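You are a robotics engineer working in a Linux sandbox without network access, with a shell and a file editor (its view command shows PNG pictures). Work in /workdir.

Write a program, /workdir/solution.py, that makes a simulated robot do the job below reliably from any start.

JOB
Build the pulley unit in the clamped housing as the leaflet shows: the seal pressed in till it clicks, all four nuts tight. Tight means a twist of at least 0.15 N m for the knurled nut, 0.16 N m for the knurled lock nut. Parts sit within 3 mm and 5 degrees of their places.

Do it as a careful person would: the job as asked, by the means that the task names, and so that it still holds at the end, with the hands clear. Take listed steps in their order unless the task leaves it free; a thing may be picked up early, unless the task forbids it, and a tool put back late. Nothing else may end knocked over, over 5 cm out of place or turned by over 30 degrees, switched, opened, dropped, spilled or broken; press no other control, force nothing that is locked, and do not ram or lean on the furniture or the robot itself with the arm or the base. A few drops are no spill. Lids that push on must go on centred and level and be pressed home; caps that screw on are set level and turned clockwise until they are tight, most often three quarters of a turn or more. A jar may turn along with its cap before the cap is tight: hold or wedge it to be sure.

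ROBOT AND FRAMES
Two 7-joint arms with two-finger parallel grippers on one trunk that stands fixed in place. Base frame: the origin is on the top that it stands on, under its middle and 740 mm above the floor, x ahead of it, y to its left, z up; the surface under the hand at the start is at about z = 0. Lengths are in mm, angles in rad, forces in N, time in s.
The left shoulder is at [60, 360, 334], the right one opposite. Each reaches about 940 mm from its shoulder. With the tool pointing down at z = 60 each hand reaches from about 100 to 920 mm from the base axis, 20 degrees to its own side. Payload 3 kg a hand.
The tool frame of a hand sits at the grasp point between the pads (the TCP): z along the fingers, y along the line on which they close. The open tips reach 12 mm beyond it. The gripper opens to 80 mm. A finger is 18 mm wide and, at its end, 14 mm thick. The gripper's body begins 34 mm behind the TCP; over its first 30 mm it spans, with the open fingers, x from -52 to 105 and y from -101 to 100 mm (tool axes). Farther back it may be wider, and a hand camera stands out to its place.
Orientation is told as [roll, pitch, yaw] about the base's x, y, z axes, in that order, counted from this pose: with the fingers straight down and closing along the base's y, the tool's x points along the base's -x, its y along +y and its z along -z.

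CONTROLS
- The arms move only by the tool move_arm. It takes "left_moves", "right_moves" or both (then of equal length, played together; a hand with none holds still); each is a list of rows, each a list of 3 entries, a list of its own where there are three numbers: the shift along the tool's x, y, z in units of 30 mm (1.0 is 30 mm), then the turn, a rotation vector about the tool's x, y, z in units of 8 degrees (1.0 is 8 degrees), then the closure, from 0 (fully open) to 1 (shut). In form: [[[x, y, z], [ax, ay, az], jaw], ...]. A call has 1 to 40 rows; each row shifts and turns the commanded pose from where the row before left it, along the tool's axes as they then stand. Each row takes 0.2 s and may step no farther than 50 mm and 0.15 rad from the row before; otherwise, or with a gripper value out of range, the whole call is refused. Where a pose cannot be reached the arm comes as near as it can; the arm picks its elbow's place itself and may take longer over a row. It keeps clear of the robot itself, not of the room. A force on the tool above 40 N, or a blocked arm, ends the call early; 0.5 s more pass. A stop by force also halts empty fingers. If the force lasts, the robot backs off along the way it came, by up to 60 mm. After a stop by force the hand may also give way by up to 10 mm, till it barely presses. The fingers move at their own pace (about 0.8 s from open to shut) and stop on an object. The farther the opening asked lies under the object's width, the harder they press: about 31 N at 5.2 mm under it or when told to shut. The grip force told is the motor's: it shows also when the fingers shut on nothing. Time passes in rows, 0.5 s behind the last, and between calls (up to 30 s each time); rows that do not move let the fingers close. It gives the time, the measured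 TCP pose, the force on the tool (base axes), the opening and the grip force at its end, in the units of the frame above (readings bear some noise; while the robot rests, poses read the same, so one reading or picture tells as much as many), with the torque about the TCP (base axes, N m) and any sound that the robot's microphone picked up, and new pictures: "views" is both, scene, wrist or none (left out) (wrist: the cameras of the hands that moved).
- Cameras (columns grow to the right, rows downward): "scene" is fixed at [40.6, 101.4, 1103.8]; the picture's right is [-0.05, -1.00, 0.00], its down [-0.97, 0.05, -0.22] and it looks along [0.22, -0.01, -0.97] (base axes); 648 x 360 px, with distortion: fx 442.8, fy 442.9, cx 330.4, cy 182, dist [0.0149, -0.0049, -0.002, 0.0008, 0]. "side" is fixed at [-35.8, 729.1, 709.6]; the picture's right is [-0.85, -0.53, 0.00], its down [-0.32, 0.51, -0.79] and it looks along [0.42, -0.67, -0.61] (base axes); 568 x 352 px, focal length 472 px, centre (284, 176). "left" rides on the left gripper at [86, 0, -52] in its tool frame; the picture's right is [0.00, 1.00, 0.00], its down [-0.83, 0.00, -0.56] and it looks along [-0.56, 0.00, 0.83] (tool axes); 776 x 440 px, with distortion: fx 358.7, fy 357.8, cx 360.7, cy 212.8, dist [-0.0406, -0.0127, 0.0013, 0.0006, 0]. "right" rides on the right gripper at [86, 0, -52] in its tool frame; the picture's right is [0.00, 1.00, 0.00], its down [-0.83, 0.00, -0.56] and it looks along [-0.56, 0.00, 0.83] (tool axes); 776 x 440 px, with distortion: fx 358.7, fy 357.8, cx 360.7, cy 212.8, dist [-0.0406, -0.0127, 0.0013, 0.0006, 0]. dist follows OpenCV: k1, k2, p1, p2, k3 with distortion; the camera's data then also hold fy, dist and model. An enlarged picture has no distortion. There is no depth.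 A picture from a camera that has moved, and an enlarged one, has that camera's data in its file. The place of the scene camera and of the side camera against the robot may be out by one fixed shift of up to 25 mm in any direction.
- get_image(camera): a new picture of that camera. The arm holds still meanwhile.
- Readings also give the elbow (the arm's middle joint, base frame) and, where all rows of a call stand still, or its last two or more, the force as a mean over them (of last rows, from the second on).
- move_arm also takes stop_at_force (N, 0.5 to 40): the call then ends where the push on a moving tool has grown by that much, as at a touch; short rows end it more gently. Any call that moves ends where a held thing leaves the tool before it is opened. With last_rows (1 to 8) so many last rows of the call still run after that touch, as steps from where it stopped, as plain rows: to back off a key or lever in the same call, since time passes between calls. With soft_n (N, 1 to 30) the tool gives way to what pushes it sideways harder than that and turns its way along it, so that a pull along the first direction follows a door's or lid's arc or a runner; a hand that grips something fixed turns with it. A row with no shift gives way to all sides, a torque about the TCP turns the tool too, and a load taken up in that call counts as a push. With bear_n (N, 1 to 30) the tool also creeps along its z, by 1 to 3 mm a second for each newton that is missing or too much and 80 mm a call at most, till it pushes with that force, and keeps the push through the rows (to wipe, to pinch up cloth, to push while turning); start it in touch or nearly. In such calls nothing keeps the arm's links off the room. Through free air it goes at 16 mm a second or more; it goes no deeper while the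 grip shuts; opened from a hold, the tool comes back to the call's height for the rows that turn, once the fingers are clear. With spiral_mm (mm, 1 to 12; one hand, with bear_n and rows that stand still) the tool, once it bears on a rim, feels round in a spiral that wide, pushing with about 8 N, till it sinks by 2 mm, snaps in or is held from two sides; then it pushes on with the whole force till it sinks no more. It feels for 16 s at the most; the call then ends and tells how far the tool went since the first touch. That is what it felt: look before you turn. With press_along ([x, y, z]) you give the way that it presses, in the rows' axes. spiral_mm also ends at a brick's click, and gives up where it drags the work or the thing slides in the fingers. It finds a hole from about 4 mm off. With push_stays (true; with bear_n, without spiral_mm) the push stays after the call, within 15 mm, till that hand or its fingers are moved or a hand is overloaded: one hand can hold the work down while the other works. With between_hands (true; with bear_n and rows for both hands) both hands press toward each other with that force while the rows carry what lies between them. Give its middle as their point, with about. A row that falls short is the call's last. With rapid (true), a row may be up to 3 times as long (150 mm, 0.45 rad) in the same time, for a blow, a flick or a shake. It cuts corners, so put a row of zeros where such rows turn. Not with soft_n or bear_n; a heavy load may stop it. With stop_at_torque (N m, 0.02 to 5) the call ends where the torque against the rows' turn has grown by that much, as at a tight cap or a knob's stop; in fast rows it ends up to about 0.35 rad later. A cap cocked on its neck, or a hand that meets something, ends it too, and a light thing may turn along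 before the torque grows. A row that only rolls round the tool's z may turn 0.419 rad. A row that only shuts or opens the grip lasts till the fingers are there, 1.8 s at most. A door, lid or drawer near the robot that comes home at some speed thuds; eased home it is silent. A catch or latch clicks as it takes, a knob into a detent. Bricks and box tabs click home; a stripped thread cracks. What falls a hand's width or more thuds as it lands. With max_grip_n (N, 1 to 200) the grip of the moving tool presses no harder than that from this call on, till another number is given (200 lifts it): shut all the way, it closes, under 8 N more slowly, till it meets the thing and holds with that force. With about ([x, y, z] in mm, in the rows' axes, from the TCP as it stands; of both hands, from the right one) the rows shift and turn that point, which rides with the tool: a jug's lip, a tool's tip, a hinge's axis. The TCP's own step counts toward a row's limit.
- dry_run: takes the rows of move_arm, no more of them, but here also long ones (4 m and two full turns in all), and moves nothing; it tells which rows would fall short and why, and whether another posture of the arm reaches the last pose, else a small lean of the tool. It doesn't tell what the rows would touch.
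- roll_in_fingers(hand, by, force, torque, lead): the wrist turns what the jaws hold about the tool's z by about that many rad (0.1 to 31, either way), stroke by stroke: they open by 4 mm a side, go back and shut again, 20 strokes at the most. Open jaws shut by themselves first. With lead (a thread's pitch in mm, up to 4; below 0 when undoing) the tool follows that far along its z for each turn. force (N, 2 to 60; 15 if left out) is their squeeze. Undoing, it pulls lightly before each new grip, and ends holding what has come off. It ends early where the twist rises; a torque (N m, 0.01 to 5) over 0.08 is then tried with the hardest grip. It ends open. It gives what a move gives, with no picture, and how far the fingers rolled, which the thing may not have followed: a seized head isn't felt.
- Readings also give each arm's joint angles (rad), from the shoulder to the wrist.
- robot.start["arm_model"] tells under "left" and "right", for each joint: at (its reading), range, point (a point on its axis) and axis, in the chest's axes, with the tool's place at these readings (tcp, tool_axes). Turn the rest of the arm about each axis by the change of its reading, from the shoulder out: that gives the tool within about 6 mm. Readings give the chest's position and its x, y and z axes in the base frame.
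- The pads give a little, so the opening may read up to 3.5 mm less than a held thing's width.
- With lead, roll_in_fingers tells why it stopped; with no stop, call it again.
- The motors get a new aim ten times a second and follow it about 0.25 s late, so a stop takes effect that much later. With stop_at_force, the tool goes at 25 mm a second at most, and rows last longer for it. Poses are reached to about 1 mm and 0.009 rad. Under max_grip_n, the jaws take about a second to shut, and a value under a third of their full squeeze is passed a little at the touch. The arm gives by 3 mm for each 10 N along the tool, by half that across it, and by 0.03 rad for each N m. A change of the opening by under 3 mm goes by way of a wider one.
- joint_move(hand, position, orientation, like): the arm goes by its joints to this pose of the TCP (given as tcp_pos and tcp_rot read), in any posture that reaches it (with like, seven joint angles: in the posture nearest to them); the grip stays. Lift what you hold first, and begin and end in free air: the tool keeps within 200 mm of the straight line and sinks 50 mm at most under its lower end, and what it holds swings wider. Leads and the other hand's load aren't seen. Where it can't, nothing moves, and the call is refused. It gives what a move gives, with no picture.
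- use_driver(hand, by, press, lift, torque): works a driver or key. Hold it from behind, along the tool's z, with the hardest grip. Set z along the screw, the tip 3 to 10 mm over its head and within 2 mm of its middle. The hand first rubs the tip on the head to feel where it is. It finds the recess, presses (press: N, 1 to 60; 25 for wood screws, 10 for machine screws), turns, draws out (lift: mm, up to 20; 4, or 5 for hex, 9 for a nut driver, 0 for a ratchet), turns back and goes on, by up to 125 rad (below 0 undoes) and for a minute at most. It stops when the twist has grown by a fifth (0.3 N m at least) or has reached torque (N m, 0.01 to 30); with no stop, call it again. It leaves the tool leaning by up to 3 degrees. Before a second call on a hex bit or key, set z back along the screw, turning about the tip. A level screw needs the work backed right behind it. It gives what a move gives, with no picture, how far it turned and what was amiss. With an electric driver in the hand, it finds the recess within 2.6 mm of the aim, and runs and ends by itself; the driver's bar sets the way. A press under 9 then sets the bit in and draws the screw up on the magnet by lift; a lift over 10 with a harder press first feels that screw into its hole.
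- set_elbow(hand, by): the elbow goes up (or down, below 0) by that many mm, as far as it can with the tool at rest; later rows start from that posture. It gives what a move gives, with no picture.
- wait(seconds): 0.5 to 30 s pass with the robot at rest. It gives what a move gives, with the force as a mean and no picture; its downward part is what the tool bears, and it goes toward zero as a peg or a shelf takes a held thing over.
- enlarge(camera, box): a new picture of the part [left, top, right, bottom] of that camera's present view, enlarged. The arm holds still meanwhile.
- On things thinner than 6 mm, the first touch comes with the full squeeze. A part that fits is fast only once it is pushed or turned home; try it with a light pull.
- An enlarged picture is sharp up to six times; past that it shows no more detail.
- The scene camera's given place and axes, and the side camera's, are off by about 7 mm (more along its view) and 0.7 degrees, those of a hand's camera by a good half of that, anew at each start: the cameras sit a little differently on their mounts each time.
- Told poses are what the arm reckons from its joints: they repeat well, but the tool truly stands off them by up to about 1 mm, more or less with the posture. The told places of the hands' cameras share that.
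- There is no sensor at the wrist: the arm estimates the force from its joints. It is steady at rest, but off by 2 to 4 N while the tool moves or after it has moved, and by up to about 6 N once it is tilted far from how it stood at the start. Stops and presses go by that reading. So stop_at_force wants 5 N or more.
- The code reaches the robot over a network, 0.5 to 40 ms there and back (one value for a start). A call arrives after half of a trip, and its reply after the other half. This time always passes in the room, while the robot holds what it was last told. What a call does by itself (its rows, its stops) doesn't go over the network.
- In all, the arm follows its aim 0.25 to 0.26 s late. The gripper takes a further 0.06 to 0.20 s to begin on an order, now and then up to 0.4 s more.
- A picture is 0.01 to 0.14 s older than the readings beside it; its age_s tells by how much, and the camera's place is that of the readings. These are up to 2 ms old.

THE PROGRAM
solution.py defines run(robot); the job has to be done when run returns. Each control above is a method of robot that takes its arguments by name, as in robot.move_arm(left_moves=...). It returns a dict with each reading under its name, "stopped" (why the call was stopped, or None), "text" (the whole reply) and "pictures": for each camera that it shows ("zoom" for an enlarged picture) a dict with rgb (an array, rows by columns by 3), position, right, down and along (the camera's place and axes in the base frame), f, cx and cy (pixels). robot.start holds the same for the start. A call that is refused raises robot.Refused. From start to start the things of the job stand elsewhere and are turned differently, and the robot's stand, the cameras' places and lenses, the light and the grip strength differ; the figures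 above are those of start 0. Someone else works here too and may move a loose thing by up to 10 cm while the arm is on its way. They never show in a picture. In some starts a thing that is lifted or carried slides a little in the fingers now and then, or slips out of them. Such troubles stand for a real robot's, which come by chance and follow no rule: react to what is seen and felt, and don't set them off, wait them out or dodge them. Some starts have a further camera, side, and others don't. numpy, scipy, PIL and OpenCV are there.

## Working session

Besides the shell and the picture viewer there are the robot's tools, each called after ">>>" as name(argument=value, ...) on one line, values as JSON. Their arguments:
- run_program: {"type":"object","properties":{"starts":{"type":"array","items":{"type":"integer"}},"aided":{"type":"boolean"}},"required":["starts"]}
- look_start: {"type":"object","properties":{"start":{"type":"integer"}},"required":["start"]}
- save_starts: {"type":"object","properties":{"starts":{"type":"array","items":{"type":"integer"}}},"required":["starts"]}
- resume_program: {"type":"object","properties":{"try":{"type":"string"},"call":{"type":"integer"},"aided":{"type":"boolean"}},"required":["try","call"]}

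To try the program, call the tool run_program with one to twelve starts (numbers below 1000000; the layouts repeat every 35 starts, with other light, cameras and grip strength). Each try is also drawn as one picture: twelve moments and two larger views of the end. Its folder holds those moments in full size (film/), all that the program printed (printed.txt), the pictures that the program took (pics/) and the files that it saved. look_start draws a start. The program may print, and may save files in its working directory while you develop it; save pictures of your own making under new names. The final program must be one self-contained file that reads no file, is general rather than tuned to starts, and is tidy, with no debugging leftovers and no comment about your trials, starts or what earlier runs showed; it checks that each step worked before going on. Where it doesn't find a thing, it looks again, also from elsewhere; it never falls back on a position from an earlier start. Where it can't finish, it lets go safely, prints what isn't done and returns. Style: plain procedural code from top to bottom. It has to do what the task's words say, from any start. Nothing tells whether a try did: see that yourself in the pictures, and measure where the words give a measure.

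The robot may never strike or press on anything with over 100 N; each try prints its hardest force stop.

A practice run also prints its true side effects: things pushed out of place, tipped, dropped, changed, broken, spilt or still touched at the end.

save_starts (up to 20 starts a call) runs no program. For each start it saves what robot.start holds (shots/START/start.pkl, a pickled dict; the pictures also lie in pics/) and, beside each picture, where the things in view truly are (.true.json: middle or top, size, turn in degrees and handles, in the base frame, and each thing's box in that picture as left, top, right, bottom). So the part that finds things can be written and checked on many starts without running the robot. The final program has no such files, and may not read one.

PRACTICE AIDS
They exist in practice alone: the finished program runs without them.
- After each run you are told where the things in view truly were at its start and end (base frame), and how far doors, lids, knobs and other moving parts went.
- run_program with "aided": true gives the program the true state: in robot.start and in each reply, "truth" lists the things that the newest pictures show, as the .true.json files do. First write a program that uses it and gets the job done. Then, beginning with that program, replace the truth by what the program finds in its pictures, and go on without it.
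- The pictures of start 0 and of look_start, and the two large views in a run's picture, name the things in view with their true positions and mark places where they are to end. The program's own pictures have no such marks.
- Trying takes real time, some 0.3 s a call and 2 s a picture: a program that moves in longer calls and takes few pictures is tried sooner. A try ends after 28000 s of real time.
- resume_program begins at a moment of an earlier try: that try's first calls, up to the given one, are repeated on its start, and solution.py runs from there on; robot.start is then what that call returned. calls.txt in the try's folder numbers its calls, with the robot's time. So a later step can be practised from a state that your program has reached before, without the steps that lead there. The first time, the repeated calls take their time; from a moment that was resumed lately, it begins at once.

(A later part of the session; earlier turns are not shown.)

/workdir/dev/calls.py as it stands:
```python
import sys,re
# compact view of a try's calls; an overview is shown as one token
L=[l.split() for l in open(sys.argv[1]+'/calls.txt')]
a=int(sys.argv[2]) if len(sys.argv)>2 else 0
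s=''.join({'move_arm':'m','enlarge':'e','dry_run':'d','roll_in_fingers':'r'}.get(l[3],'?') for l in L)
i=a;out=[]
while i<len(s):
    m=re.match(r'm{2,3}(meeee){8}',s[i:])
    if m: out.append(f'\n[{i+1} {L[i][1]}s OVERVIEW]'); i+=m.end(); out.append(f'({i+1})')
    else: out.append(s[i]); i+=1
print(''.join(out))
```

View /workdir/tmp/sw.png

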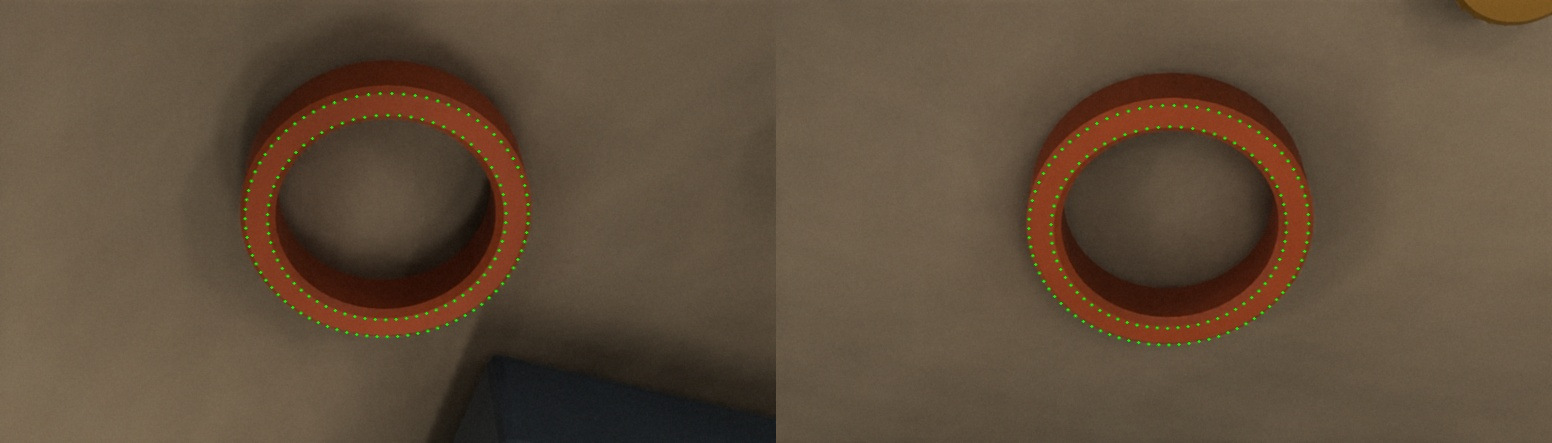

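>>> run_program(starts=[230,231,232,233,234,235,236,237,238,239,240,241], aided=false)

```text
start 230: the program ran to its end; ended at 1173 s after 399 calls; force stops 0; side effects: none; picture: runs/042_start230/film.png
truly, at the start (base frame, mm): shaft middle [425.0, -90.0, 73.0], turned -167.0 degrees; ball bearing middle [283.0, 180.0, 8.0], turned 21.0 degrees; ball bearing middle [204.0, 308.0, 8.0], turned -32.0 degrees; brass spacer middle [370.0, 263.0, 8.0], turned -162.0 degrees; blue cover middle [187.0, -49.0, 12.0], turned 175.0 degrees; black sleeve middle [349.0, -366.0, 18.0], turned -21.0 degrees; belt pulley middle [293.0, 275.0, 10.0], turned -2.0 degrees; knurled nut middle [528.0, -355.0, 6.0], turned 170.0 degrees; knurled nut middle [332.0, -182.0, 6.0], turned -120.0 degrees; knurled nut middle [445.0, -315.0, 6.0], turned -91.0 degrees; shaft seal middle [464.0, 43.0, 5.0], turned -31.0 degrees; knurled lock nut middle [394.0, -304.0, 7.0], turned 137.0 degrees; leaflet middle [615.0, -27.0, 133.0], turned -90.0 degrees; shaft holder middle [420.0, 149.0, 8.0], turned -90.0 degrees
truly, at the end (base frame, mm): shaft middle [315.0, -26.0, 85.0], turned -92.0 degrees; ball bearing middle [315.0, -26.0, 44.0], turned -11.0 degrees; ball bearing middle [315.0, -26.0, 75.0], turned -36.0 degrees; brass spacer middle [315.0, -26.0, 59.0], turned 151.0 degrees; blue cover middle [309.0, -37.0, 95.0], turned 150.0 degrees; black sleeve middle [315.0, -26.0, 100.0], turned 35.0 degrees; belt pulley middle [315.0, -26.0, 128.0], turned -46.0 degrees; knurled nut middle [290.0, -69.0, 101.0], turned -119.0 degrees; knurled nut middle [290.0, 17.0, 101.0], turned -128.0 degrees; knurled nut middle [365.0, -26.0, 101.0], turned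 -75.0 degrees; shaft seal middle [315.0, -26.0, 105.0], turned -60.0 degrees; knurled lock nut middle [315.0, -26.0, 146.0], turned -176.0 degrees; shaft holder middle [420.0, 149.0, 8.0], turned -90.0 degrees
The pulley unit is built.

start 231: the program ran to its end; ended at 211 s after 111 calls; force stops 0; side effects: none; picture: runs/042_start231/film.png
truly, at the start (base frame, mm): shaft middle [533.0, 244.0, 73.0], turned 124.0 degrees; ball bearing middle [225.0, 125.0, 8.0], turned -76.0 degrees; ball bearing middle [426.0, 306.0, 8.0], turned -176.0 degrees; brass spacer middle [458.0, -17.0, 8.0], turned -133.0 degrees; blue cover middle [401.0, -235.0, 12.0], turned -13.0 degrees; black sleeve middle [225.0, -307.0, 18.0], turned 160.0 degrees; belt pulley middle [289.0, 393.0, 10.0], turned 122.0 degrees; knurled nut middle [286.0, -386.0, 6.0], turned -106.0 degrees; knurled nut middle [304.0, -152.0, 6.0], turned -92.0 degrees; knurled nut middle [376.0, -346.0, 6.0], turned -29.0 degrees; shaft seal middle [253.0, -221.0, 5.0], turned -66.0 degrees; knurled lock nut middle [357.0, -493.0, 7.0], turned -45.0 degrees; leaflet middle [646.0, -35.0, 133.0], turned -85.0 degrees; shaft holder middle [420.0, 149.0, 8.0], turned -90.0 degrees
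truly, at the end (base frame, mm): shaft middle [315.0, -26.0, 85.0], turned 0.0 degrees; ball bearing middle [225.0, 125.0, 8.0], turned -76.0 degrees; ball bearing middle [315.0, -26.0, 92.0], turned 141.0 degrees; brass spacer middle [458.0, -17.0, 8.0], turned -133.0 degrees; blue cover middle [401.0, -235.0, 12.0], turned -13.0 degrees; black sleeve middle [225.0, -307.0, 18.0], turned 160.0 degrees; belt pulley middle [289.0, 393.0, 10.0], turned 122.0 degrees; knurled nut middle [286.0, -386.0, 6.0], turned -106.0 degrees; knurled nut middle [304.0, -152.0, 6.0], turned -92.0 degrees; knurled nut middle [376.0, -346.0, 6.0], turned -29.0 degrees; shaft seal middle [253.0, -221.0, 5.0], turned -66.0 degrees; knurled lock nut middle [357.0, -493.0, 7.0], turned -45.0 degrees; shaft holder middle [420.0, 149.0, 8.0], turned -90.0 degrees
Not done: the bearing cannot be gripped to take it off again. Parts not fitted: bearing, spacer, cover, nut, seal, sleeve, pulley, lock nut.

start 232: the program ran to its end; ended at 1105 s after 399 calls; force stops 0; side effects: none; picture: runs/042_start232/film.png
truly, at the start (base frame, mm): shaft middle [352.0, 41.0, 73.0], turned -179.0 degrees; ball bearing middle [291.0, 304.0, 8.0], turned -113.0 degrees; ball bearing middle [77.0, 222.0, 8.0], turned -24.0 degrees; brass spacer middle [358.0, 108.0, 8.0], turned 92.0 degrees; blue cover middle [271.0, -176.0, 12.0], turned -9.0 degrees; black sleeve middle [371.0, -201.0, 18.0], turned 88.0 degrees; belt pulley middle [285.0, 148.0, 10.0], turned -169.0 degrees; knurled nut middle [158.0, -57.0, 6.0], turned -165.0 degrees; knurled nut middle [183.0, -409.0, 6.0], turned 136.0 degrees; knurled nut middle [282.0, -441.0, 6.0], turned -129.0 degrees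; shaft seal middle [398.0, -22.0, 5.0], turned -71.0 degrees; knurled lock nut middle [362.0, -278.0, 7.0], turned -51.0 degrees; leaflet middle [581.0, 60.0, 133.0], turned -89.0 degrees; shaft holder middle [370.0, 199.0, 8.0], turned -90.0 degrees
truly, at the end (base frame, mm): shaft middle [265.0, 24.0, 85.0], turned 1.0 degrees; ball bearing middle [265.0, 24.0, 44.0], turned -147.0 degrees; ball bearing middle [265.0, 24.0, 75.0], turned 4.0 degrees; brass spacer middle [265.0, 24.0, 59.0], turned 42.0 degrees; blue cover middle [259.0, 35.0, 95.0], turned 30.0 degrees; black sleeve middle [265.0, 24.0, 100.0], turned 139.0 degrees; belt pulley middle [265.0, 24.0, 128.0], turned -144.0 degrees; knurled nut middle [315.0, 24.0, 101.0], turned -165.0 degrees; knurled nut middle [240.0, -19.0, 101.0], turned -78.0 degrees; knurled nut middle [240.0, 67.0, 101.0], turned -61.0 degrees; shaft seal middle [265.0, 24.0, 105.0], turned -25.0 degrees; knurled lock nut middle [265.0, 24.0, 146.0], turned 3.0 degrees; shaft holder middle [370.0, 199.0, 8.0], turned -90.0 degrees
The pulley unit is built.

start 233: the program ran to its end; ended at 1126 s after 392 calls; force stops 0; side effects: none; picture: runs/042_start233/film.png
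truly, at the start (base frame, mm): shaft middle [427.0, -63.0, 73.0], turned 170.0 degrees; ball bearing middle [279.0, 150.0, 8.0], turned 24.0 degrees; ball bearing middle [392.0, 359.0, 8.0], turned 166.0 degrees; brass spacer middle [454.0, 11.0, 8.0], turned 128.0 degrees; blue cover middle [229.0, -200.0, 12.0], turned 89.0 degrees; black sleeve middle [475.0, -140.0, 18.0], turned -44.0 degrees; belt pulley middle [183.0, 221.0, 10.0], turned 33.0 degrees; knurled nut middle [475.0, -435.0, 6.0], turned -81.0 degrees; knurled nut middle [385.0, -205.0, 6.0], turned -27.0 degrees; knurled nut middle [579.0, -255.0, 6.0], turned -108.0 degrees; shaft seal middle [534.0, -344.0, 5.0], turned 164.0 degrees; knurled lock nut middle [456.0, -254.0, 7.0], turned -34.0 degrees; leaflet middle [629.0, 5.0, 133.0], turned -92.0 degrees; shaft holder middle [420.0, 149.0, 8.0], turned -90.0 degrees
truly, at the end (base frame, mm): shaft middle [315.0, -26.0, 85.0], turned -93.0 degrees; ball bearing middle [315.0, -26.0, 44.0], turned 13.0 degrees; ball bearing middle [315.0, -26.0, 75.0], turned 100.0 degrees; brass spacer middle [315.0, -26.0, 59.0], turned 91.0 degrees; blue cover middle [309.0, -36.0, 95.0], turned 150.0 degrees; black sleeve middle [315.0, -26.0, 100.0], turned -17.0 degrees; belt pulley middle [315.0, -26.0, 128.0], turned 13.0 degrees; knurled nut middle [290.0, 17.0, 101.0], turned -8.0 degrees; knurled nut middle [365.0, -26.0, 101.0], turned -16.0 degrees; knurled nut middle [290.0, -69.0, 101.0], turned -163.0 degrees; shaft seal middle [315.0, -26.0, 105.0], turned -150.0 degrees; knurled lock nut middle [315.0, -26.0, 146.0], turned 6.0 degrees; shaft holder middle [420.0, 149.0, 8.0], turned -90.0 degrees
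The pulley unit is built.

start 234: the program ran to its end; ended at 1188 s after 442 calls; force stops 0; side effects: none; picture: runs/042_start234/film.png
truly, at the start (base frame, mm): shaft middle [407.0, 184.0, 73.0], turned 100.0 degrees; ball bearing middle [121.0, -77.0, 8.0], turned 129.0 degrees; ball bearing middle [417.0, -100.0, 8.0], turned -18.0 degrees; brass spacer middle [308.0, 22.0, 8.0], turned 93.0 degrees; blue cover middle [574.0, -486.0, 12.0], turned 17.0 degrees; black sleeve middle [325.0, -295.0, 18.0], turned 79.0 degrees; belt pulley middle [161.0, 213.0, 10.0], turned -68.0 degrees; knurled nut middle [368.0, -494.0, 6.0], turned 2.0 degrees; knurled nut middle [273.0, -458.0, 6.0], turned -51.0 degrees; knurled nut middle [432.0, -486.0, 6.0], turned -156.0 degrees; shaft seal middle [444.0, -420.0, 5.0], turned 87.0 degrees; knurled lock nut middle [247.0, -362.0, 7.0], turned -159.0 degrees; leaflet middle [581.0, -159.0, 133.0], turned -93.0 degrees; shaft holder middle [420.0, 49.0, 8.0], turned -90.0 degrees
truly, at the end (base frame, mm): shaft middle [315.0, -126.0, 85.0], turned 1.0 degrees; ball bearing middle [315.0, -126.0, 44.0], turned 154.0 degrees; ball bearing middle [315.0, -126.0, 75.0], turned 54.0 degrees; blue cover middle [309.0, -115.0, 95.0], turned 30.0 degrees; black sleeve middle [315.0, -126.0, 100.0], turned 117.0 degrees; belt pulley middle [315.0, -126.0, 128.0], turned -77.0 degrees; knurled nut middle [365.0, -126.0, 101.0], turned 47.0 degrees; knurled nut middle [290.0, -169.0, 101.0], turned -109.0 degrees; knurled nut middle [290.0, -83.0, 101.0], turned -55.0 degrees; shaft seal middle [315.0, -126.0, 105.0], turned 132.0 degrees; knurled lock nut middle [315.0, -126.0, 146.0],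 turned -107.0 degrees
The pulley unit is built.

start 235: the program ran to its end; ended at 1162 s after 393 calls; force stops 0; side effects: none; picture: runs/042_start235/film.png
truly, at the start (base frame, mm): shaft middle [457.0, 369.0, 73.0], turned 130.0 degrees; ball bearing middle [233.0, 311.0, 8.0], turned 125.0 degrees; ball bearing middle [328.0, 433.0, 8.0], turned -138.0 degrees; brass spacer middle [251.0, 204.0, 8.0], turned 43.0 degrees; blue cover middle [136.0, -109.0, 12.0], turned 142.0 degrees; black sleeve middle [455.0, -219.0, 18.0], turned 114.0 degrees; belt pulley middle [477.0, 453.0, 10.0], turned 20.0 degrees; knurled nut middle [446.0, -70.0, 6.0], turned -113.0 degrees; knurled nut middle [438.0, -15.0, 6.0], turned 34.0 degrees; knurled nut middle [205.0, 30.0, 6.0], turned -81.0 degrees; shaft seal middle [410.0, 133.0, 5.0], turned -108.0 degrees; knurled lock nut middle [361.0, -264.0, 7.0], turned 127.0 degrees; leaflet middle [615.0, 183.0, 133.0], turned -93.0 degrees; shaft holder middle [420.0, 249.0, 8.0], turned -90.0 degrees
truly, at the end (base frame, mm): shaft middle [315.0, 74.0, 85.0], turned -2.0 degrees; ball bearing middle [315.0, 74.0, 75.0], turned 95.0 degrees; ball bearing middle [315.0, 74.0, 44.0], turned 163.0 degrees; brass spacer middle [315.0, 74.0, 59.0], turned 23.0 degrees; blue cover middle [309.0, 64.0, 95.0], turned 150.0 degrees; black sleeve middle [315.0, 74.0, 100.0], turned 156.0 degrees; belt pulley middle [315.0, 74.0, 128.0], turned -37.0 degrees; knurled nut middle [290.0, 117.0, 101.0], turned -100.0 degrees; knurled nut middle [290.0, 31.0, 101.0], turned -163.0 degrees; knurled nut middle [365.0, 74.0, 101.0], turned -120.0 degrees; shaft seal middle [315.0, 74.0, 105.0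], turned -142.0 degrees; knurled lock nut middle [315.0, 74.0, 146.0], turned 177.0 degrees; shaft holder middle [420.0, 249.0, 8.0], turned -90.0 degrees; leaflet middle [615.0, 183.0, 133.0], turned -93.0 degrees
The pulley unit is built.

start 236: the program ran to its end; ended at 1145 s after 395 calls; force stops 0; side effects: none; picture: runs/042_start236/film.png
truly, at the start (base frame, mm): shaft middle [447.0, 186.0, 73.0], turned 50.0 degrees; ball bearing middle [296.0, 123.0, 8.0], turned 119.0 degrees; ball bearing middle [452.0, 300.0, 8.0], turned 91.0 degrees; brass spacer middle [206.0, 192.0, 8.0], turned 68.0 degrees; blue cover middle [266.0, -300.0, 12.0], turned -50.0 degrees; black sleeve middle [461.0, -132.0, 18.0], turned 14.0 degrees; belt pulley middle [248.0, 345.0, 10.0], turned -41.0 degrees; knurled nut middle [442.0, -184.0, 6.0], turned 164.0 degrees; knurled nut middle [245.0, -539.0, 6.0], turned -84.0 degrees; knurled nut middle [377.0, -253.0, 6.0], turned 120.0 degrees; shaft seal middle [366.0, -451.0, 5.0], turned 111.0 degrees; knurled lock nut middle [499.0, -494.0, 7.0], turned -102.0 degrees; leaflet middle [614.0, -55.0, 133.0], turned -92.0 degrees
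truly, at the end (base frame, mm): shaft middle [315.0, -76.0, 85.0], turned 1.0 degrees; ball bearing middle [315.0, -76.0, 44.0], turned 117.0 degrees; ball bearing middle [315.0, -76.0, 75.0], turned 49.0 degrees; brass spacer middle [315.0, -76.0, 59.0], turned 49.0 degrees; blue cover middle [309.0, -65.0, 95.0], turned 31.0 degrees; black sleeve middle [315.0, -76.0, 100.0], turned 42.0 degrees; belt pulley middle [315.0, -76.0, 128.0], turned -98.0 degrees; knurled nut middle [290.0, -33.0, 101.0], turned -176.0 degrees; knurled nut middle [290.0, -119.0, 101.0], turned -119.0 degrees; knurled nut middle [365.0, -76.0, 101.0], turned 132.0 degrees; shaft seal middle [315.0, -76.0, 105.0], turned -180.0 degrees; knurled lock nut middle [315.0, -76.0, 146.0], turned -26.0 degrees; shaft holder middle [420.0, 99.0, 8.0], turned -90.0 degrees
The pulley unit is built.

start 237: the program ran to its end; ended at 1202 s after 444 calls; force stops 1, the hardest at 40 N; side effects: none; picture: runs/042_start237/film.png
truly, at the start (base frame, mm): shaft middle [476.0, 230.0, 73.0], turned -179.0 degrees; ball bearing middle [219.0, 121.0, 8.0], turned 159.0 degrees; ball bearing middle [386.0, 391.0, 8.0], turned -87.0 degrees; brass spacer middle [424.0, 70.0, 8.0], turned 0.0 degrees; blue cover middle [363.0, -147.0, 12.0], turned -108.0 degrees; black sleeve middle [192.0, -104.0, 18.0], turned 65.0 degrees; belt pulley middle [539.0, 368.0, 10.0], turned -179.0 degrees; knurled nut middle [405.0, -21.0, 6.0], turned -165.0 degrees; knurled nut middle [171.0, -11.0, 6.0], turned -11.0 degrees; knurled nut middle [249.0, -246.0, 6.0], turned -114.0 degrees; shaft seal middle [424.0, 173.0, 5.0], turned -10.0 degrees; knurled lock nut middle [520.0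, -274.0, 7.0], turned -78.0 degrees; leaflet middle [626.0, 50.0, 133.0], turned -95.0 degrees; shaft holder middle [420.0, 249.0, 8.0], turned -90.0 degrees
truly, at the end (base frame, mm): shaft middle [315.0, 74.0, 85.0], turned 91.0 degrees; ball bearing middle [315.0, 74.0, 75.0], turned -147.0 degrees; ball bearing middle [315.0, 74.0, 44.0], turned -141.0 degrees; brass spacer middle [315.0, 74.0, 59.0], turned -1.0 degrees; blue cover middle [328.0, 74.0, 95.0], turned -90.0 degrees; black sleeve middle [315.0, 74.0, 100.0], turned 73.0 degrees; belt pulley middle [315.0, 74.0, 128.0], turned 140.0 degrees; knurled nut middle [290.0, 117.0, 101.0], turned 70.0 degrees; knurled nut middle [365.0, 74.0, 101.0], turned -77.0 degrees; knurled nut middle [290.0, 31.0, 101.0], turned -2.0 degrees; shaft seal middle [315.0, 74.0, 105.0], turned 89.0 degrees; knurled lock nut middle [315.0, 74.0, 146.0], turned -15.0 degrees; shaft holder middle [420.0, 249.0, 8.0], turned -90.0 degrees
The pulley unit is built.

start 238: the program ran to its end; ended at 1154 s after 441 calls; force stops 0; side effects: none; picture: runs/042_start238/film.png
truly, at the start (base frame, mm): shaft middle [295.0, 181.0, 73.0], turned -179.0 degrees; ball bearing middle [498.0, 282.0, 8.0], turned 107.0 degrees; ball bearing middle [181.0, 35.0, 8.0], turned -91.0 degrees; brass spacer middle [423.0, 277.0, 8.0], turned 44.0 degrees; blue cover middle [336.0, -197.0, 12.0], turned -88.0 degrees; black sleeve middle [156.0, -184.0, 18.0], turned -42.0 degrees; belt pulley middle [259.0, 284.0, 10.0], turned -152.0 degrees; knurled nut middle [273.0, -444.0, 6.0], turned -156.0 degrees; knurled nut middle [316.0, -357.0, 6.0], turned 3.0 degrees; knurled nut middle [367.0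, -367.0, 6.0], turned -49.0 degrees; shaft seal middle [443.0, -241.0, 5.0], turned -90.0 degrees; knurled lock nut middle [235.0, -198.0, 7.0], turned 138.0 degrees; leaflet middle [604.0, -131.0, 133.0], turned -82.0 degrees
truly, at the end (base frame, mm): shaft middle [315.0, -26.0, 85.0], turned 91.0 degrees; ball bearing middle [315.0, -26.0, 44.0], turned 61.0 degrees; ball bearing middle [315.0, -26.0, 75.0], turned -110.0 degrees; brass spacer middle [315.0, -26.0, 59.0], turned -6.0 degrees; blue cover middle [327.0, -26.0, 95.0], turned -90.0 degrees; black sleeve middle [315.0, -26.0, 100.0], turned -43.0 degrees; belt pulley middle [315.0, -26.0, 128.0], turned 169.0 degrees; knurled nut middle [290.0, -69.0, 101.0], turned 148.0 degrees; knurled nut middle [290.0, 17.0, 101.0], turned 44.0 degrees; knurled nut middle [365.0, -26.0, 101.0], turned -31.0 degrees; shaft seal middle [315.0, -26.0, 105.0], turned -46.0 degrees; knurled lock nut middle [315.0, -26.0, 146.0], turned 151.0 degrees; shaft holder middle [420.0, 149.0, 8.0], turned -90.0 degrees; leaflet middle [604.0, -131.0, 133.0], turned -82.0 degrees
The pulley unit is built.

start 239: the program ran to its end; ended at 1502 s after 697 calls; force stops 1, the hardest at 43 N; side effects: none; picture: runs/042_start239/film.png
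truly, at the start (base frame, mm): shaft middle [225.0, 249.0, 73.0], turned -148.0 degrees; ball bearing middle [264.0, 162.0, 8.0], turned -28.0 degrees; ball bearing middle [435.0, -28.0, 8.0], turned 168.0 degrees; brass spacer middle [458.0, 72.0, 8.0], turned -34.0 degrees; blue cover middle [257.0, -198.0, 12.0], turned -159.0 degrees; black sleeve middle [422.0, -196.0, 18.0], turned 60.0 degrees; belt pulley middle [518.0, 366.0, 10.0], turned -64.0 degrees; knurled nut middle [229.0, 69.0, 6.0], turned 1.0 degrees; knurled nut middle [313.0, -301.0, 6.0], turned -125.0 degrees; knurled nut middle [489.0, -309.0, 6.0], turned -27.0 degrees; shaft seal middle [485.0, -385.0, 5.0], turned -134.0 degrees; knurled lock nut middle [473.0, -127.0, 7.0], turned -171.0 degrees; leaflet middle [619.0, -28.0, 133.0], turned -92.0 degrees; shaft holder middle [420.0, 149.0, 8.0], turned -90.0 degrees
truly, at the end (base frame, mm): shaft middle [315.0, -26.0, 85.0], turned -180.0 degrees; ball bearing middle [315.0, -26.0, 44.0], turned -34.0 degrees; ball bearing middle [315.0, -26.0, 75.0], turned 143.0 degrees; brass spacer middle [315.0, -26.0, 59.0], turned -48.0 degrees; blue cover middle [327.0, -26.0, 95.0], turned -90.0 degrees; black sleeve middle [315.0, -26.0, 100.0], turned 98.0 degrees; belt pulley middle [316.0, -26.0, 128.0], turned -112.0 degrees; knurled nut middle [290.0, 17.0, 101.0], turned 40.0 degrees; knurled nut middle [290.0, -69.0, 101.0], turned 124.0 degrees; knurled nut middle [365.0, -26.0, 101.0], turned -2.0 degrees; shaft seal middle [315.0, -26.0, 105.0], turned -86.0 degrees; knurled lock nut middle [315.0, -26.0, 146.0], turned -135.0 degrees; shaft holder middle [420.0, 149.0, 8.0], turned -90.0 degrees
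The pulley unit is built.

start 240: the program ran to its end; ended at 1156 s after 401 calls; force stops 0; side effects: none; picture: runs/042_start240/film.png
truly, at the start (base frame, mm): shaft middle [120.0, -10.0, 73.0], turned -63.0 degrees; ball bearing middle [337.0, 336.0, 8.0], turned 141.0 degrees; ball bearing middle [427.0, 293.0, 8.0], turned 31.0 degrees; brass spacer middle [456.0, -38.0, 8.0], turned -116.0 degrees; blue cover middle [186.0, -168.0, 12.0], turned -101.0 degrees; black sleeve middle [232.0, 93.0, 18.0], turned -67.0 degrees; belt pulley middle [180.0, 189.0, 10.0], turned 58.0 degrees; knurled nut middle [446.0, -196.0, 6.0], turned 15.0 degrees; knurled nut middle [356.0, -165.0, 6.0], turned -51.0 degrees; knurled nut middle [442.0, -132.0, 6.0], turned 143.0 degrees; shaft seal middle [246.0, -310.0, 5.0], turned 105.0 degrees; knurled lock nut middle [340.0, -446.0, 7.0], turned 168.0 degrees; leaflet middle [619.0, -2.0, 133.0], turned -97.0 degrees; shaft holder middle [420.0, 149.0, 8.0], turned -90.0 degrees
truly, at the end (base frame, mm): shaft middle [315.0, -26.0, 85.0], turned -2.0 degrees; ball bearing middle [315.0, -26.0, 75.0], turned 87.0 degrees; ball bearing middle [315.0, -26.0, 44.0], turned -22.0 degrees; brass spacer middle [315.0, -26.0, 59.0], turned -90.0 degrees; blue cover middle [327.0, -26.0, 95.0], turned -90.0 degrees; black sleeve middle [315.0, -26.0, 100.0], turned -70.0 degrees; belt pulley middle [315.0, -26.0, 128.0], turned 11.0 degrees; knurled nut middle [365.0, -26.0, 101.0], turned 7.0 degrees; knurled nut middle [290.0, -69.0, 101.0], turned -56.0 degrees; knurled nut middle [290.0, 17.0, 101.0], turned 174.0 degrees; shaft seal middle [315.0, -26.0, 105.0], turned 147.0 degrees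; knurled lock nut middle [315.0, -26.0, 146.0], turned -104.0 degrees; shaft holder middle [420.0, 149.0, 8.0], turned -90.0 degrees
The pulley unit is built.

start 241: the program ran to its end; ended at 1241 s after 500 calls; force stops 0; side effects: none; picture: runs/042_start241/film.png
truly, at the start (base frame, mm): shaft middle [532.0, 187.0, 73.0], turned 6.0 degrees; ball bearing middle [113.0, -36.0, 8.0], turned -142.0 degrees; ball bearing middle [422.0, 295.0, 8.0], turned 144.0 degrees; brass spacer middle [226.0, 199.0, 8.0], turned 163.0 degrees; blue cover middle [318.0, -417.0, 12.0], turned -120.0 degrees; black sleeve middle [456.0, -496.0, 18.0], turned 132.0 degrees; belt pulley middle [180.0, 98.0, 10.0], turned -96.0 degrees; knurled nut middle [346.0, -275.0, 6.0], turned -59.0 degrees; knurled nut middle [262.0, -620.0, 6.0], turned -144.0 degrees; knurled nut middle [401.0, -101.0, 6.0], turned 56.0 degrees; shaft seal middle [278.0, 1.0, 5.0], turned -40.0 degrees; knurled lock nut middle [133.0, -154.0, 7.0], turned -71.0 degrees; leaflet middle [630.0, -113.0, 133.0], turned -91.0 degrees; shaft holder middle [420.0, 49.0, 8.0], turned -90.0 degrees
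truly, at the end (base frame, mm): shaft middle [315.0, -126.0, 85.0], turned -89.0 degrees; ball bearing middle [315.0, -126.0, 75.0], turned -125.0 degrees; ball bearing middle [315.0, -126.0, 44.0], turned 85.0 degrees; brass spacer middle [315.0, -126.0, 59.0], turned 135.0 degrees; blue cover middle [327.0, -126.0, 95.0], turned -90.0 degrees; black sleeve middle [315.0, -127.0, 100.0], turned -170.0 degrees; belt pulley middle [315.0, -126.0, 128.0], turned -120.0 degrees; knurled nut middle [290.0, -83.0, 101.0], turned 31.0 degrees; knurled nut middle [365.0, -126.0, 101.0], turned -95.0 degrees; knurled nut middle [290.0, -169.0, 101.0], turned -36.0 degrees; shaft seal middle [315.0, -126.0, 105.0], turned -16.0 degrees; knurled lock nut middle [315.0, -126.0, 146.0], turned -54.0 degrees
The pulley unit is built.
```

```bash
cd /workdir; python dev/calls.py runs/042_start231 </dev/null; tail -32 runs/042_start231/calls.txt | cut -c1-330; ls runs/042_start231/pics | tail -12; for s in 234 237 238 239 241; do echo == $s; python dev/calls.py runs/042_start$s </dev/null | grep -o OVERVIEW | wc -l; done
```

```text
[1 1.8s OVERVIEW](43)mmemememememmemememememdmemmmmdmmmmmmmmemedmemmmmdmemmmmmmememdmmmmmm
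80 134.3 s move_arm
81 136.0 s move_arm
82 136.0 s enlarge
83 140.8 s move_arm
84 140.8 s enlarge
85 152.2 s dry_run
86 155.8 s move_arm
87 155.8 s enlarge
88 159.3 s move_arm
89 161.1 s move_arm
90 162.4 s move_arm
91 163.7 s move_arm
92 163.7 s dry_run
93 168.1 s move_arm
94 168.1 s enlarge
95 169.1 s move_arm
96 170.4 s move_arm
97 173.4 s move_arm
98 174.5 s move_arm
99 175.8 s move_arm
100 178.3 s move_arm
101 178.4 s enlarge
102 183.1 s move_arm
103 183.2 s enlarge
104 194.8 s move_arm
105 194.9 s dry_run
106 199.4 s move_arm
107 203.0 s move_arm
108 204.1 s move_arm
109 205.0 s move_arm
110 206.5 s move_arm
111 211.1 s move_arm
096_zoom.json
096_zoom.png
099_zoom.json
099_zoom.png
103_zoom.json
103_zoom.png
111_zoom.json
111_zoom.png
119_zoom.json
119_zoom.png
122_zoom.json
122_zoom.png
== 234
2
== 237
2
== 238
2
== 239
6
== 241
3
```

View /workdir/runs/042_start231/film.png

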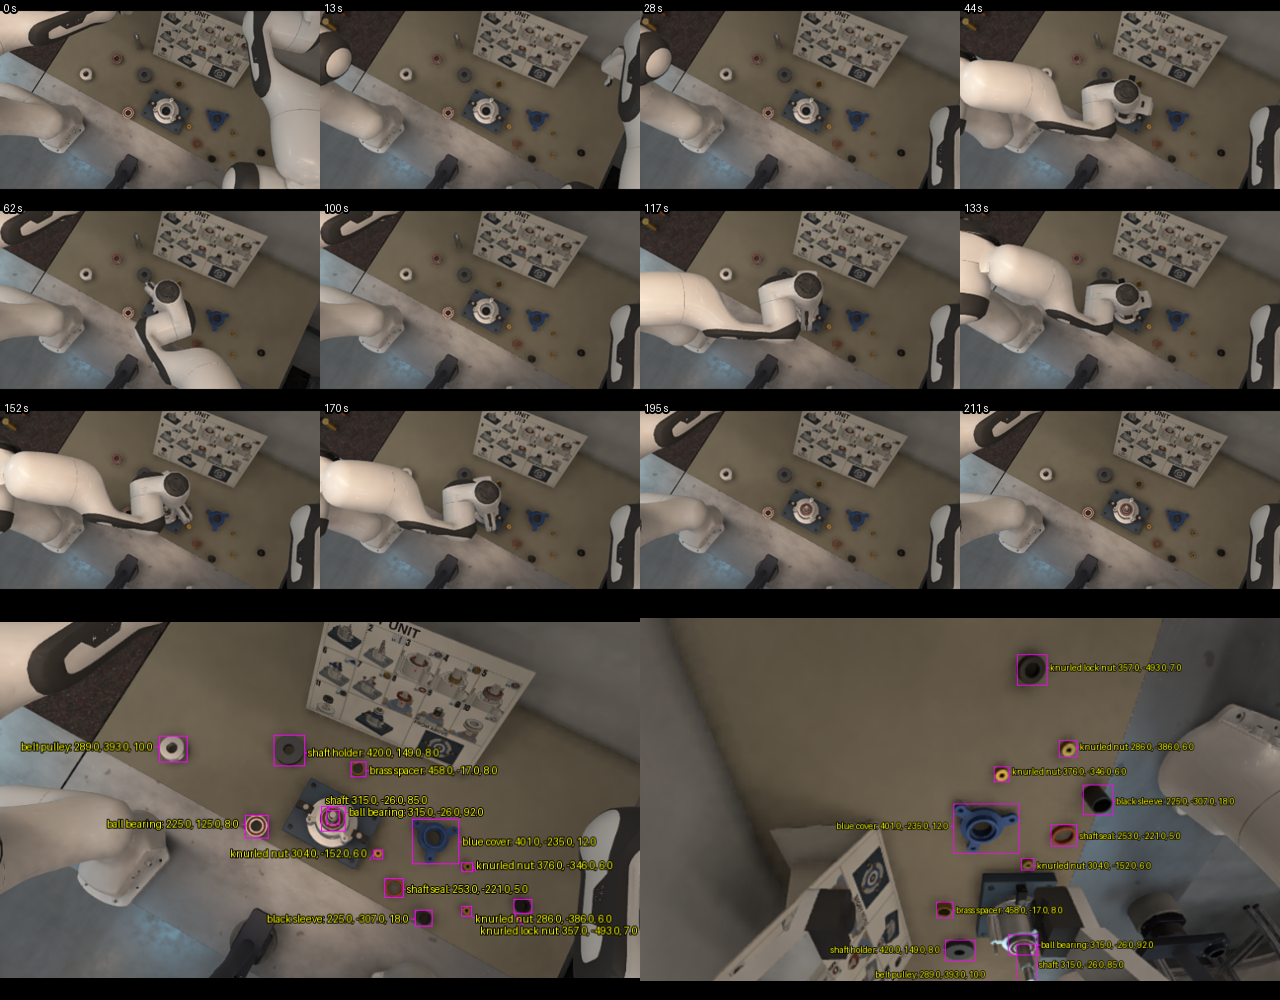

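```bash
cd /workdir; python - <<'E'
from PIL import Image
ims=[Image.open(f'/workdir/runs/042_start231/pics/{n}_zoom.png').convert('RGB') for n in ('103','111','119','122')]
W,H=ims[0].size
o=Image.new('RGB',(2*W,2*H))
for i,m in enumerate(ims): o.paste(m.resize((W,H)),((i%2)*W,(i//2)*H))
o.save('/workdir/tmp/sw.png')
E
cat runs/042_start231/printed.txt; cat dev/dbg.py; cat dev/state.py; cat dev/mk.sh; ls runs/042_start231
```

```text
Not done: the bearing cannot be gripped to take it off again. Parts not fitted: bearing, spacer, cover, nut, seal, sleeve, pulley, lock nut.


import pickle,builtins
_log=open('log.txt','w')
def log(*a):
    print(*[np.round(v,2).tolist() if isinstance(v,(np.ndarray,float,np.floating)) else v for v in a],file=_log,flush=True)
_act=act
_n=[0]
def act(control,**k):
    r=_act(control,**k);_n[0]+=1
    if control not in('enlarge','get_image'):
        h=k.get('hand') or ('left' if 'left_moves' in k else 'right');d=rig['read']
        extra=[l for l in r.get('text','').split('\n') if not l.startswith(('left_','right_','chest','t:','stops so','left joints','right joints'))]
        log(f"    #{_n[0]} {d['t']:.0f} {control[:4]} {h[0]} {stance(h).round(2).tolist()} F{d[h+'_ft_force']} T{d[h+'_ft_torque'][2]} w{d[h+'_width']}/{d[h+'_grasp_force']}",*extra)
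    else: log(f'    #{_n[0]} pic')
    return r
def draw(pic,E,name,fix=None,k=1):
    im=cv2.resize(pic['rgb'][:,:,::-1],None,fx=k,fy=k,interpolation=cv2.INTER_CUBIC)
    for u,v in project(pic,E[:,:3],fix):
        if abs(u)+abs(v)<1e4: cv2.circle(im,(int(((u+.5)*k-.5)*16),int(((v+.5)*k-.5)*16)),14,(0,255,0),-1,cv2.LINE_AA,4)
    if name: cv2.imwrite(name.replace('#',f'{_n[0]:04d}_'),im)
    return im
def slim(pics): return [{k:(cv2.imencode('.png',v)[1] if k=='rgb' else v) for k,v in p.items() if k!='soft'} for p in pics]
def keep(views): pickle.dump(dict(pics=slim(sum(views,[])),fix=rig['fix'],axis=rig['axis'],world=world,mount=rig['mount']),open('survey.pkl' if world['surveys']==1 else f'survey{world["surveys"]}.pkl','wb'))
def experiment(hand): pass
def dump(tag,pic,**k): pickle.dump(dict(pic=slim([pic])[0],rig={a:rig[a] for a in('fix','axis','mount','load')},read={a:b for a,b in rig['read'].items() if a!='pictures'},**k),open(f'{_n[0]:04d}_{tag}.pkl','wb'))
# state.py survey.pkl : code that restores the calibration and the fixtures
import pickle,sys,numpy as np
d=pickle.load(open(sys.argv[1],'rb'));w=d['world'];A=lambda a:f'np.array({np.round(a,3).tolist()})'
print('def restore(robot):\n    wake(robot)')
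for h in('left','right'): print(f"    rig['fix']['{h}']={A(d['fix'][h])};rig['axis']['{h}']={A(d['axis'][h])}")
print(f"    world.update(housing={A(w['housing'])},leaflet=[{A(w['leaflet'][0])},{float(w['leaflet'][1])}],left={w['left']},surveys=2)")
#!/bin/bash
cat /workdir/dev/src/*.py /workdir/dev/dbg.py - > /workdir/solution.py
calls.txt
film
film.png
pics
printed.txt
solution.py
```

View /workdir/tmp/sw.png

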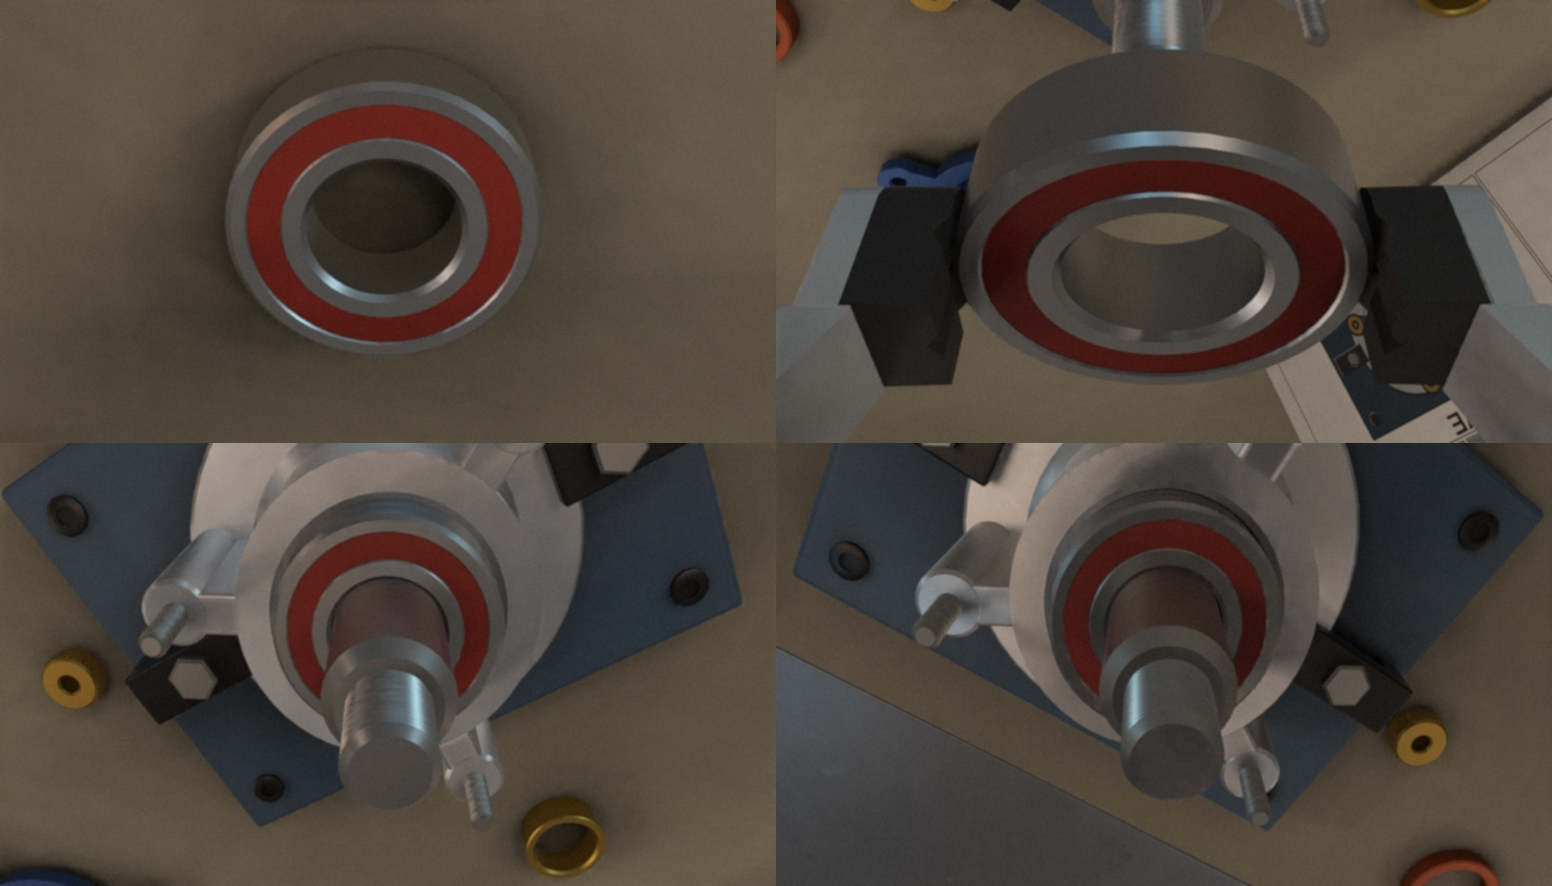

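```bash
cd /workdir; cat dev/ed.py; cat dev/src/60_build.py | sed -n 60,200p
```

```text
def sub(f,a,b):
    p='/workdir/dev/src/'+f; s=open(p).read(); assert s.count(a)==1,(f,a,s.count(a)); open(p,'w').write(s.replace(a,b))
def between(f,a,b,new):
    p='/workdir/dev/src/'+f; s=open(p).read(); i=s.index(a); j=s.index(b,i) if b else len(s); open(p,'w').write(s[:i]+new+s[j:])
    heights = np.arange(seat - 10, seat + 20 if kind in ('shaft', 'nut', 'lock nut') else 135)
    rig['width'][hand], yaws = 80, bearing_from(hand, place) + SIDE[hand] * np.array([.5, -1.6])
    for yaw in sorted(yaws, key=lambda yaw: abs(yaw - stance(hand)[3])):
        travel(hand, raised(hand, np.r_[place + turn(yaw) @ [30, 0, 200], yaw, 0], 0))
        pics.append(shoot(hand, np.vstack([model[:, :3] + place + z * UP for z in heights[[0, -1]]])))
        dump('seat', pics[-1], hand=hand, kind=kind, spot=spot, seat=seat)
    log('height', kind, seat)
    score, seen = search_levels(pics, model, place, heights, 8 if kind == 'cover' else 1.5)
    merit = score * colour_likeness(pics, {'kind': kind, 'at': seen, 'yaw': 0, 'lying': False})
    log('merit', merit)
    deep_in_bore = 30 < seat < 60
    return seen if merit > (.11 if deep_in_bore else .29) else None


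def take_off(kind, place, turn_over=False):
    """Takes a part off the housing again and sets it aside on the table, if need be on its other face."""
    plan = plan_grasp([{'kind': kind, 'at': place, 'yaw': 0, 'lying': False}])
    if not (plan and travel(plan[0], approach(plan[2])[0]) and grasp(*plan)):
        raise Trouble(f'the {kind} cannot be gripped to take it off again')
    hand, _, grip = plan
    if move(hand, lifted(grip, 175 - place[2]), pace=5, stop_at_force=20)['stopped']:
        let_go(hand)
        withdraw(hand)
    else:
        set_aside(hand, [SIZE[kind][1] / 2, SIZE[kind][0] / 2] * turn_over)


def install(kind, heights, seat, spot=0):
    """Lowers a part through some heights over a spot of the housing and sees that it rests on its seat; gives the hand.

    A nut that sinks past its seat, which is the start of its thread, is upside down and is turned over.
    """
    for _ in range(8):
        hand = fetch(kind)
        place = rig['axis'][hand] + spot
        if holds(hand) and carry(hand, place, heights) and lower(hand, place, heights):
            let_go(hand)
            withdraw(hand)
        else:
            log('lost or askew', kind)
            set_aside(hand)
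            find_parts(overview())
            if not missing(kind):
                continue
            park(other(hand))
        seen = place_seen(hand, kind, spot, seat)
        if seen is not None and -4.5 < seen[2] - seat < (5 if kind in ('shaft', 'nut', 'cover') else 9):
            world['left'][kind] -= 1
            world['parts'] = sift(world['parts'])
            return hand
        if seen is not None and (seen[2] > seat or 'nut' in kind):
            log('lost: not on its seat', kind)
            take_off(kind, seen, bool(seen[2] < seat))
        find_parts(overview())
    raise Trouble(f'the {kind} cannot be brought to its seat')


def strokes(hand, kind, place, middle, tops, squeeze, sweep):
    """Comes down over a nut and turns it, three strokes at each of the heights; gives the last stance."""
    width = SIZE[kind][0]
    starts = [np.r_[place + z * UP, middle + sweep / 2, 0] for z in tops]
    rig['width'][hand] = width + 7
    park(other(hand))
    if not travel(hand, lifted(starts[0], 195 - tops[0])) or any(
            move(hand, goal, pace=5, stop_at_force=10)['stopped'] for goal in (lifted(starts[0], 20), starts[0])):
        withdraw(hand)
        raise Trouble(f'the fingers cannot get round the {kind}')
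    for start in starts:
        rows = rows_through(hand, [start], 10, .13)
        for _ in range(3):
            rows += [row(hand, width=width - squeeze), row(hand)] + [row(hand, sweep / 4)] * 4 + [row(hand)]
            rows += [row(hand, width=width + 7)] + [row(hand, -sweep / 4)] * 4 + [row(hand)]
        play(hand, rows)
    return starts[-1]


def tighten(hand, kind, spot, middle, seat):
    """Spins a nut nearly down by strokes about a middle yaw, then turns it on till the wrist feels it tight."""
    small = kind == 'nut'
    tops = seat + (np.linspace(20, 16.5, 9) if small else np.linspace(21.5, 15.5, 8))
    last = strokes(hand, kind, rig['axis'][hand] + spot, middle, tops, 6 if small else 3, 1.45)
    set_jaws(hand, 0)
    torque = np.clip(rig['read'][hand + '_grasp_force'] * SIZE[kind][0] / 2300, .19, .25)
    set_jaws(hand, SIZE[kind][0] + 7)
    for tried in range(60):
        move(hand, last, pace=5)
        reply = act('roll_in_fingers', hand=hand, by=1 if small else 2, force=60, lead=1,
                    torque=float(max(torque - tried / 200, .19)))
        if 'torque asked for' in reply['text']:
            break
    withdraw(hand)
    seen = place_seen(hand, kind, spot, seat)
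    if 'torque asked for' not in reply['text'] or seen is None or seen[2] > seat + 3:
        raise Trouble(f'the {kind} is not screwed down tight')


def fit_nut(angle, stud):
    """Sets a nut on its stud and tightens it with a hand that can face the shaft from there."""
    hand = install('nut', (175, 116, 101.5), 101.5, stud)
    place = world['housing'] + stud
    hand = next(hand for hand in (hand, *HANDS) if wrist_yaws(hand, place, [angle], .8))
    tighten(hand, 'nut', stud, wrist_yaws(hand, place, [angle], .8)[0], 95)


def press_seal(hand):
    """Presses the seal with a fingertip on either side of the shaft till it clicks."""
    axis, rig['width'][hand] = rig['axis'][hand], 35
    park(other(hand))
    for aside, force in ((0, 20), (-1, 28), (-.5, 35)):
        s = np.array([0, 0, 0, bearing_from(hand, axis) + SIDE[hand] * aside, .78])
        s[:3] = axis - tool_axes(s) @ [-9, 0, 12]
        if travel(hand, lifted(s, 190)):
            move(hand, lifted(s, 150), pace=15)
            move(hand, lifted(s, 120), pace=5, stop_at_force=10)
            move(hand, lifted(s, 103), pace=1.5, stop_at_force=force)
        withdraw(hand)
        if world['latched']:
            return
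    raise Trouble('the seal does not click home')


def close_up(hand):
    """Presses the seal home and fits what lies over it, taking that off again if the seal is heard to spring out."""
    for _ in range(3):
        press_seal(hand)
        for kind, release, seat in (('sleeve', 113, 82.5), ('pulley', 119.5, 118.5), ('lock nut', 148, 147.5)):
            if world['left'][kind] and world['latched']:
                hand = install(kind, (175, 163, release), seat)
        axis = rig['axis'][hand]
        if world['latched']:
            tighten(hand, 'lock nut', 0, bearing_from(hand, axis), 138.5)
            experiment(hand)
            if world['latched']:
                return
            strokes(hand, 'lock nut', axis, bearing_from(hand, axis), np.linspace(154, 162, 10), 6, -1.45)
            withdraw(hand)
        for kind, height in (('lock nut', 147.5), ('pulley', 118.5)):
            if not world['left'][kind]:
                world['left'][kind] = 1
                take_off(kind, axis + height * UP)
                find_parts(overview())
```

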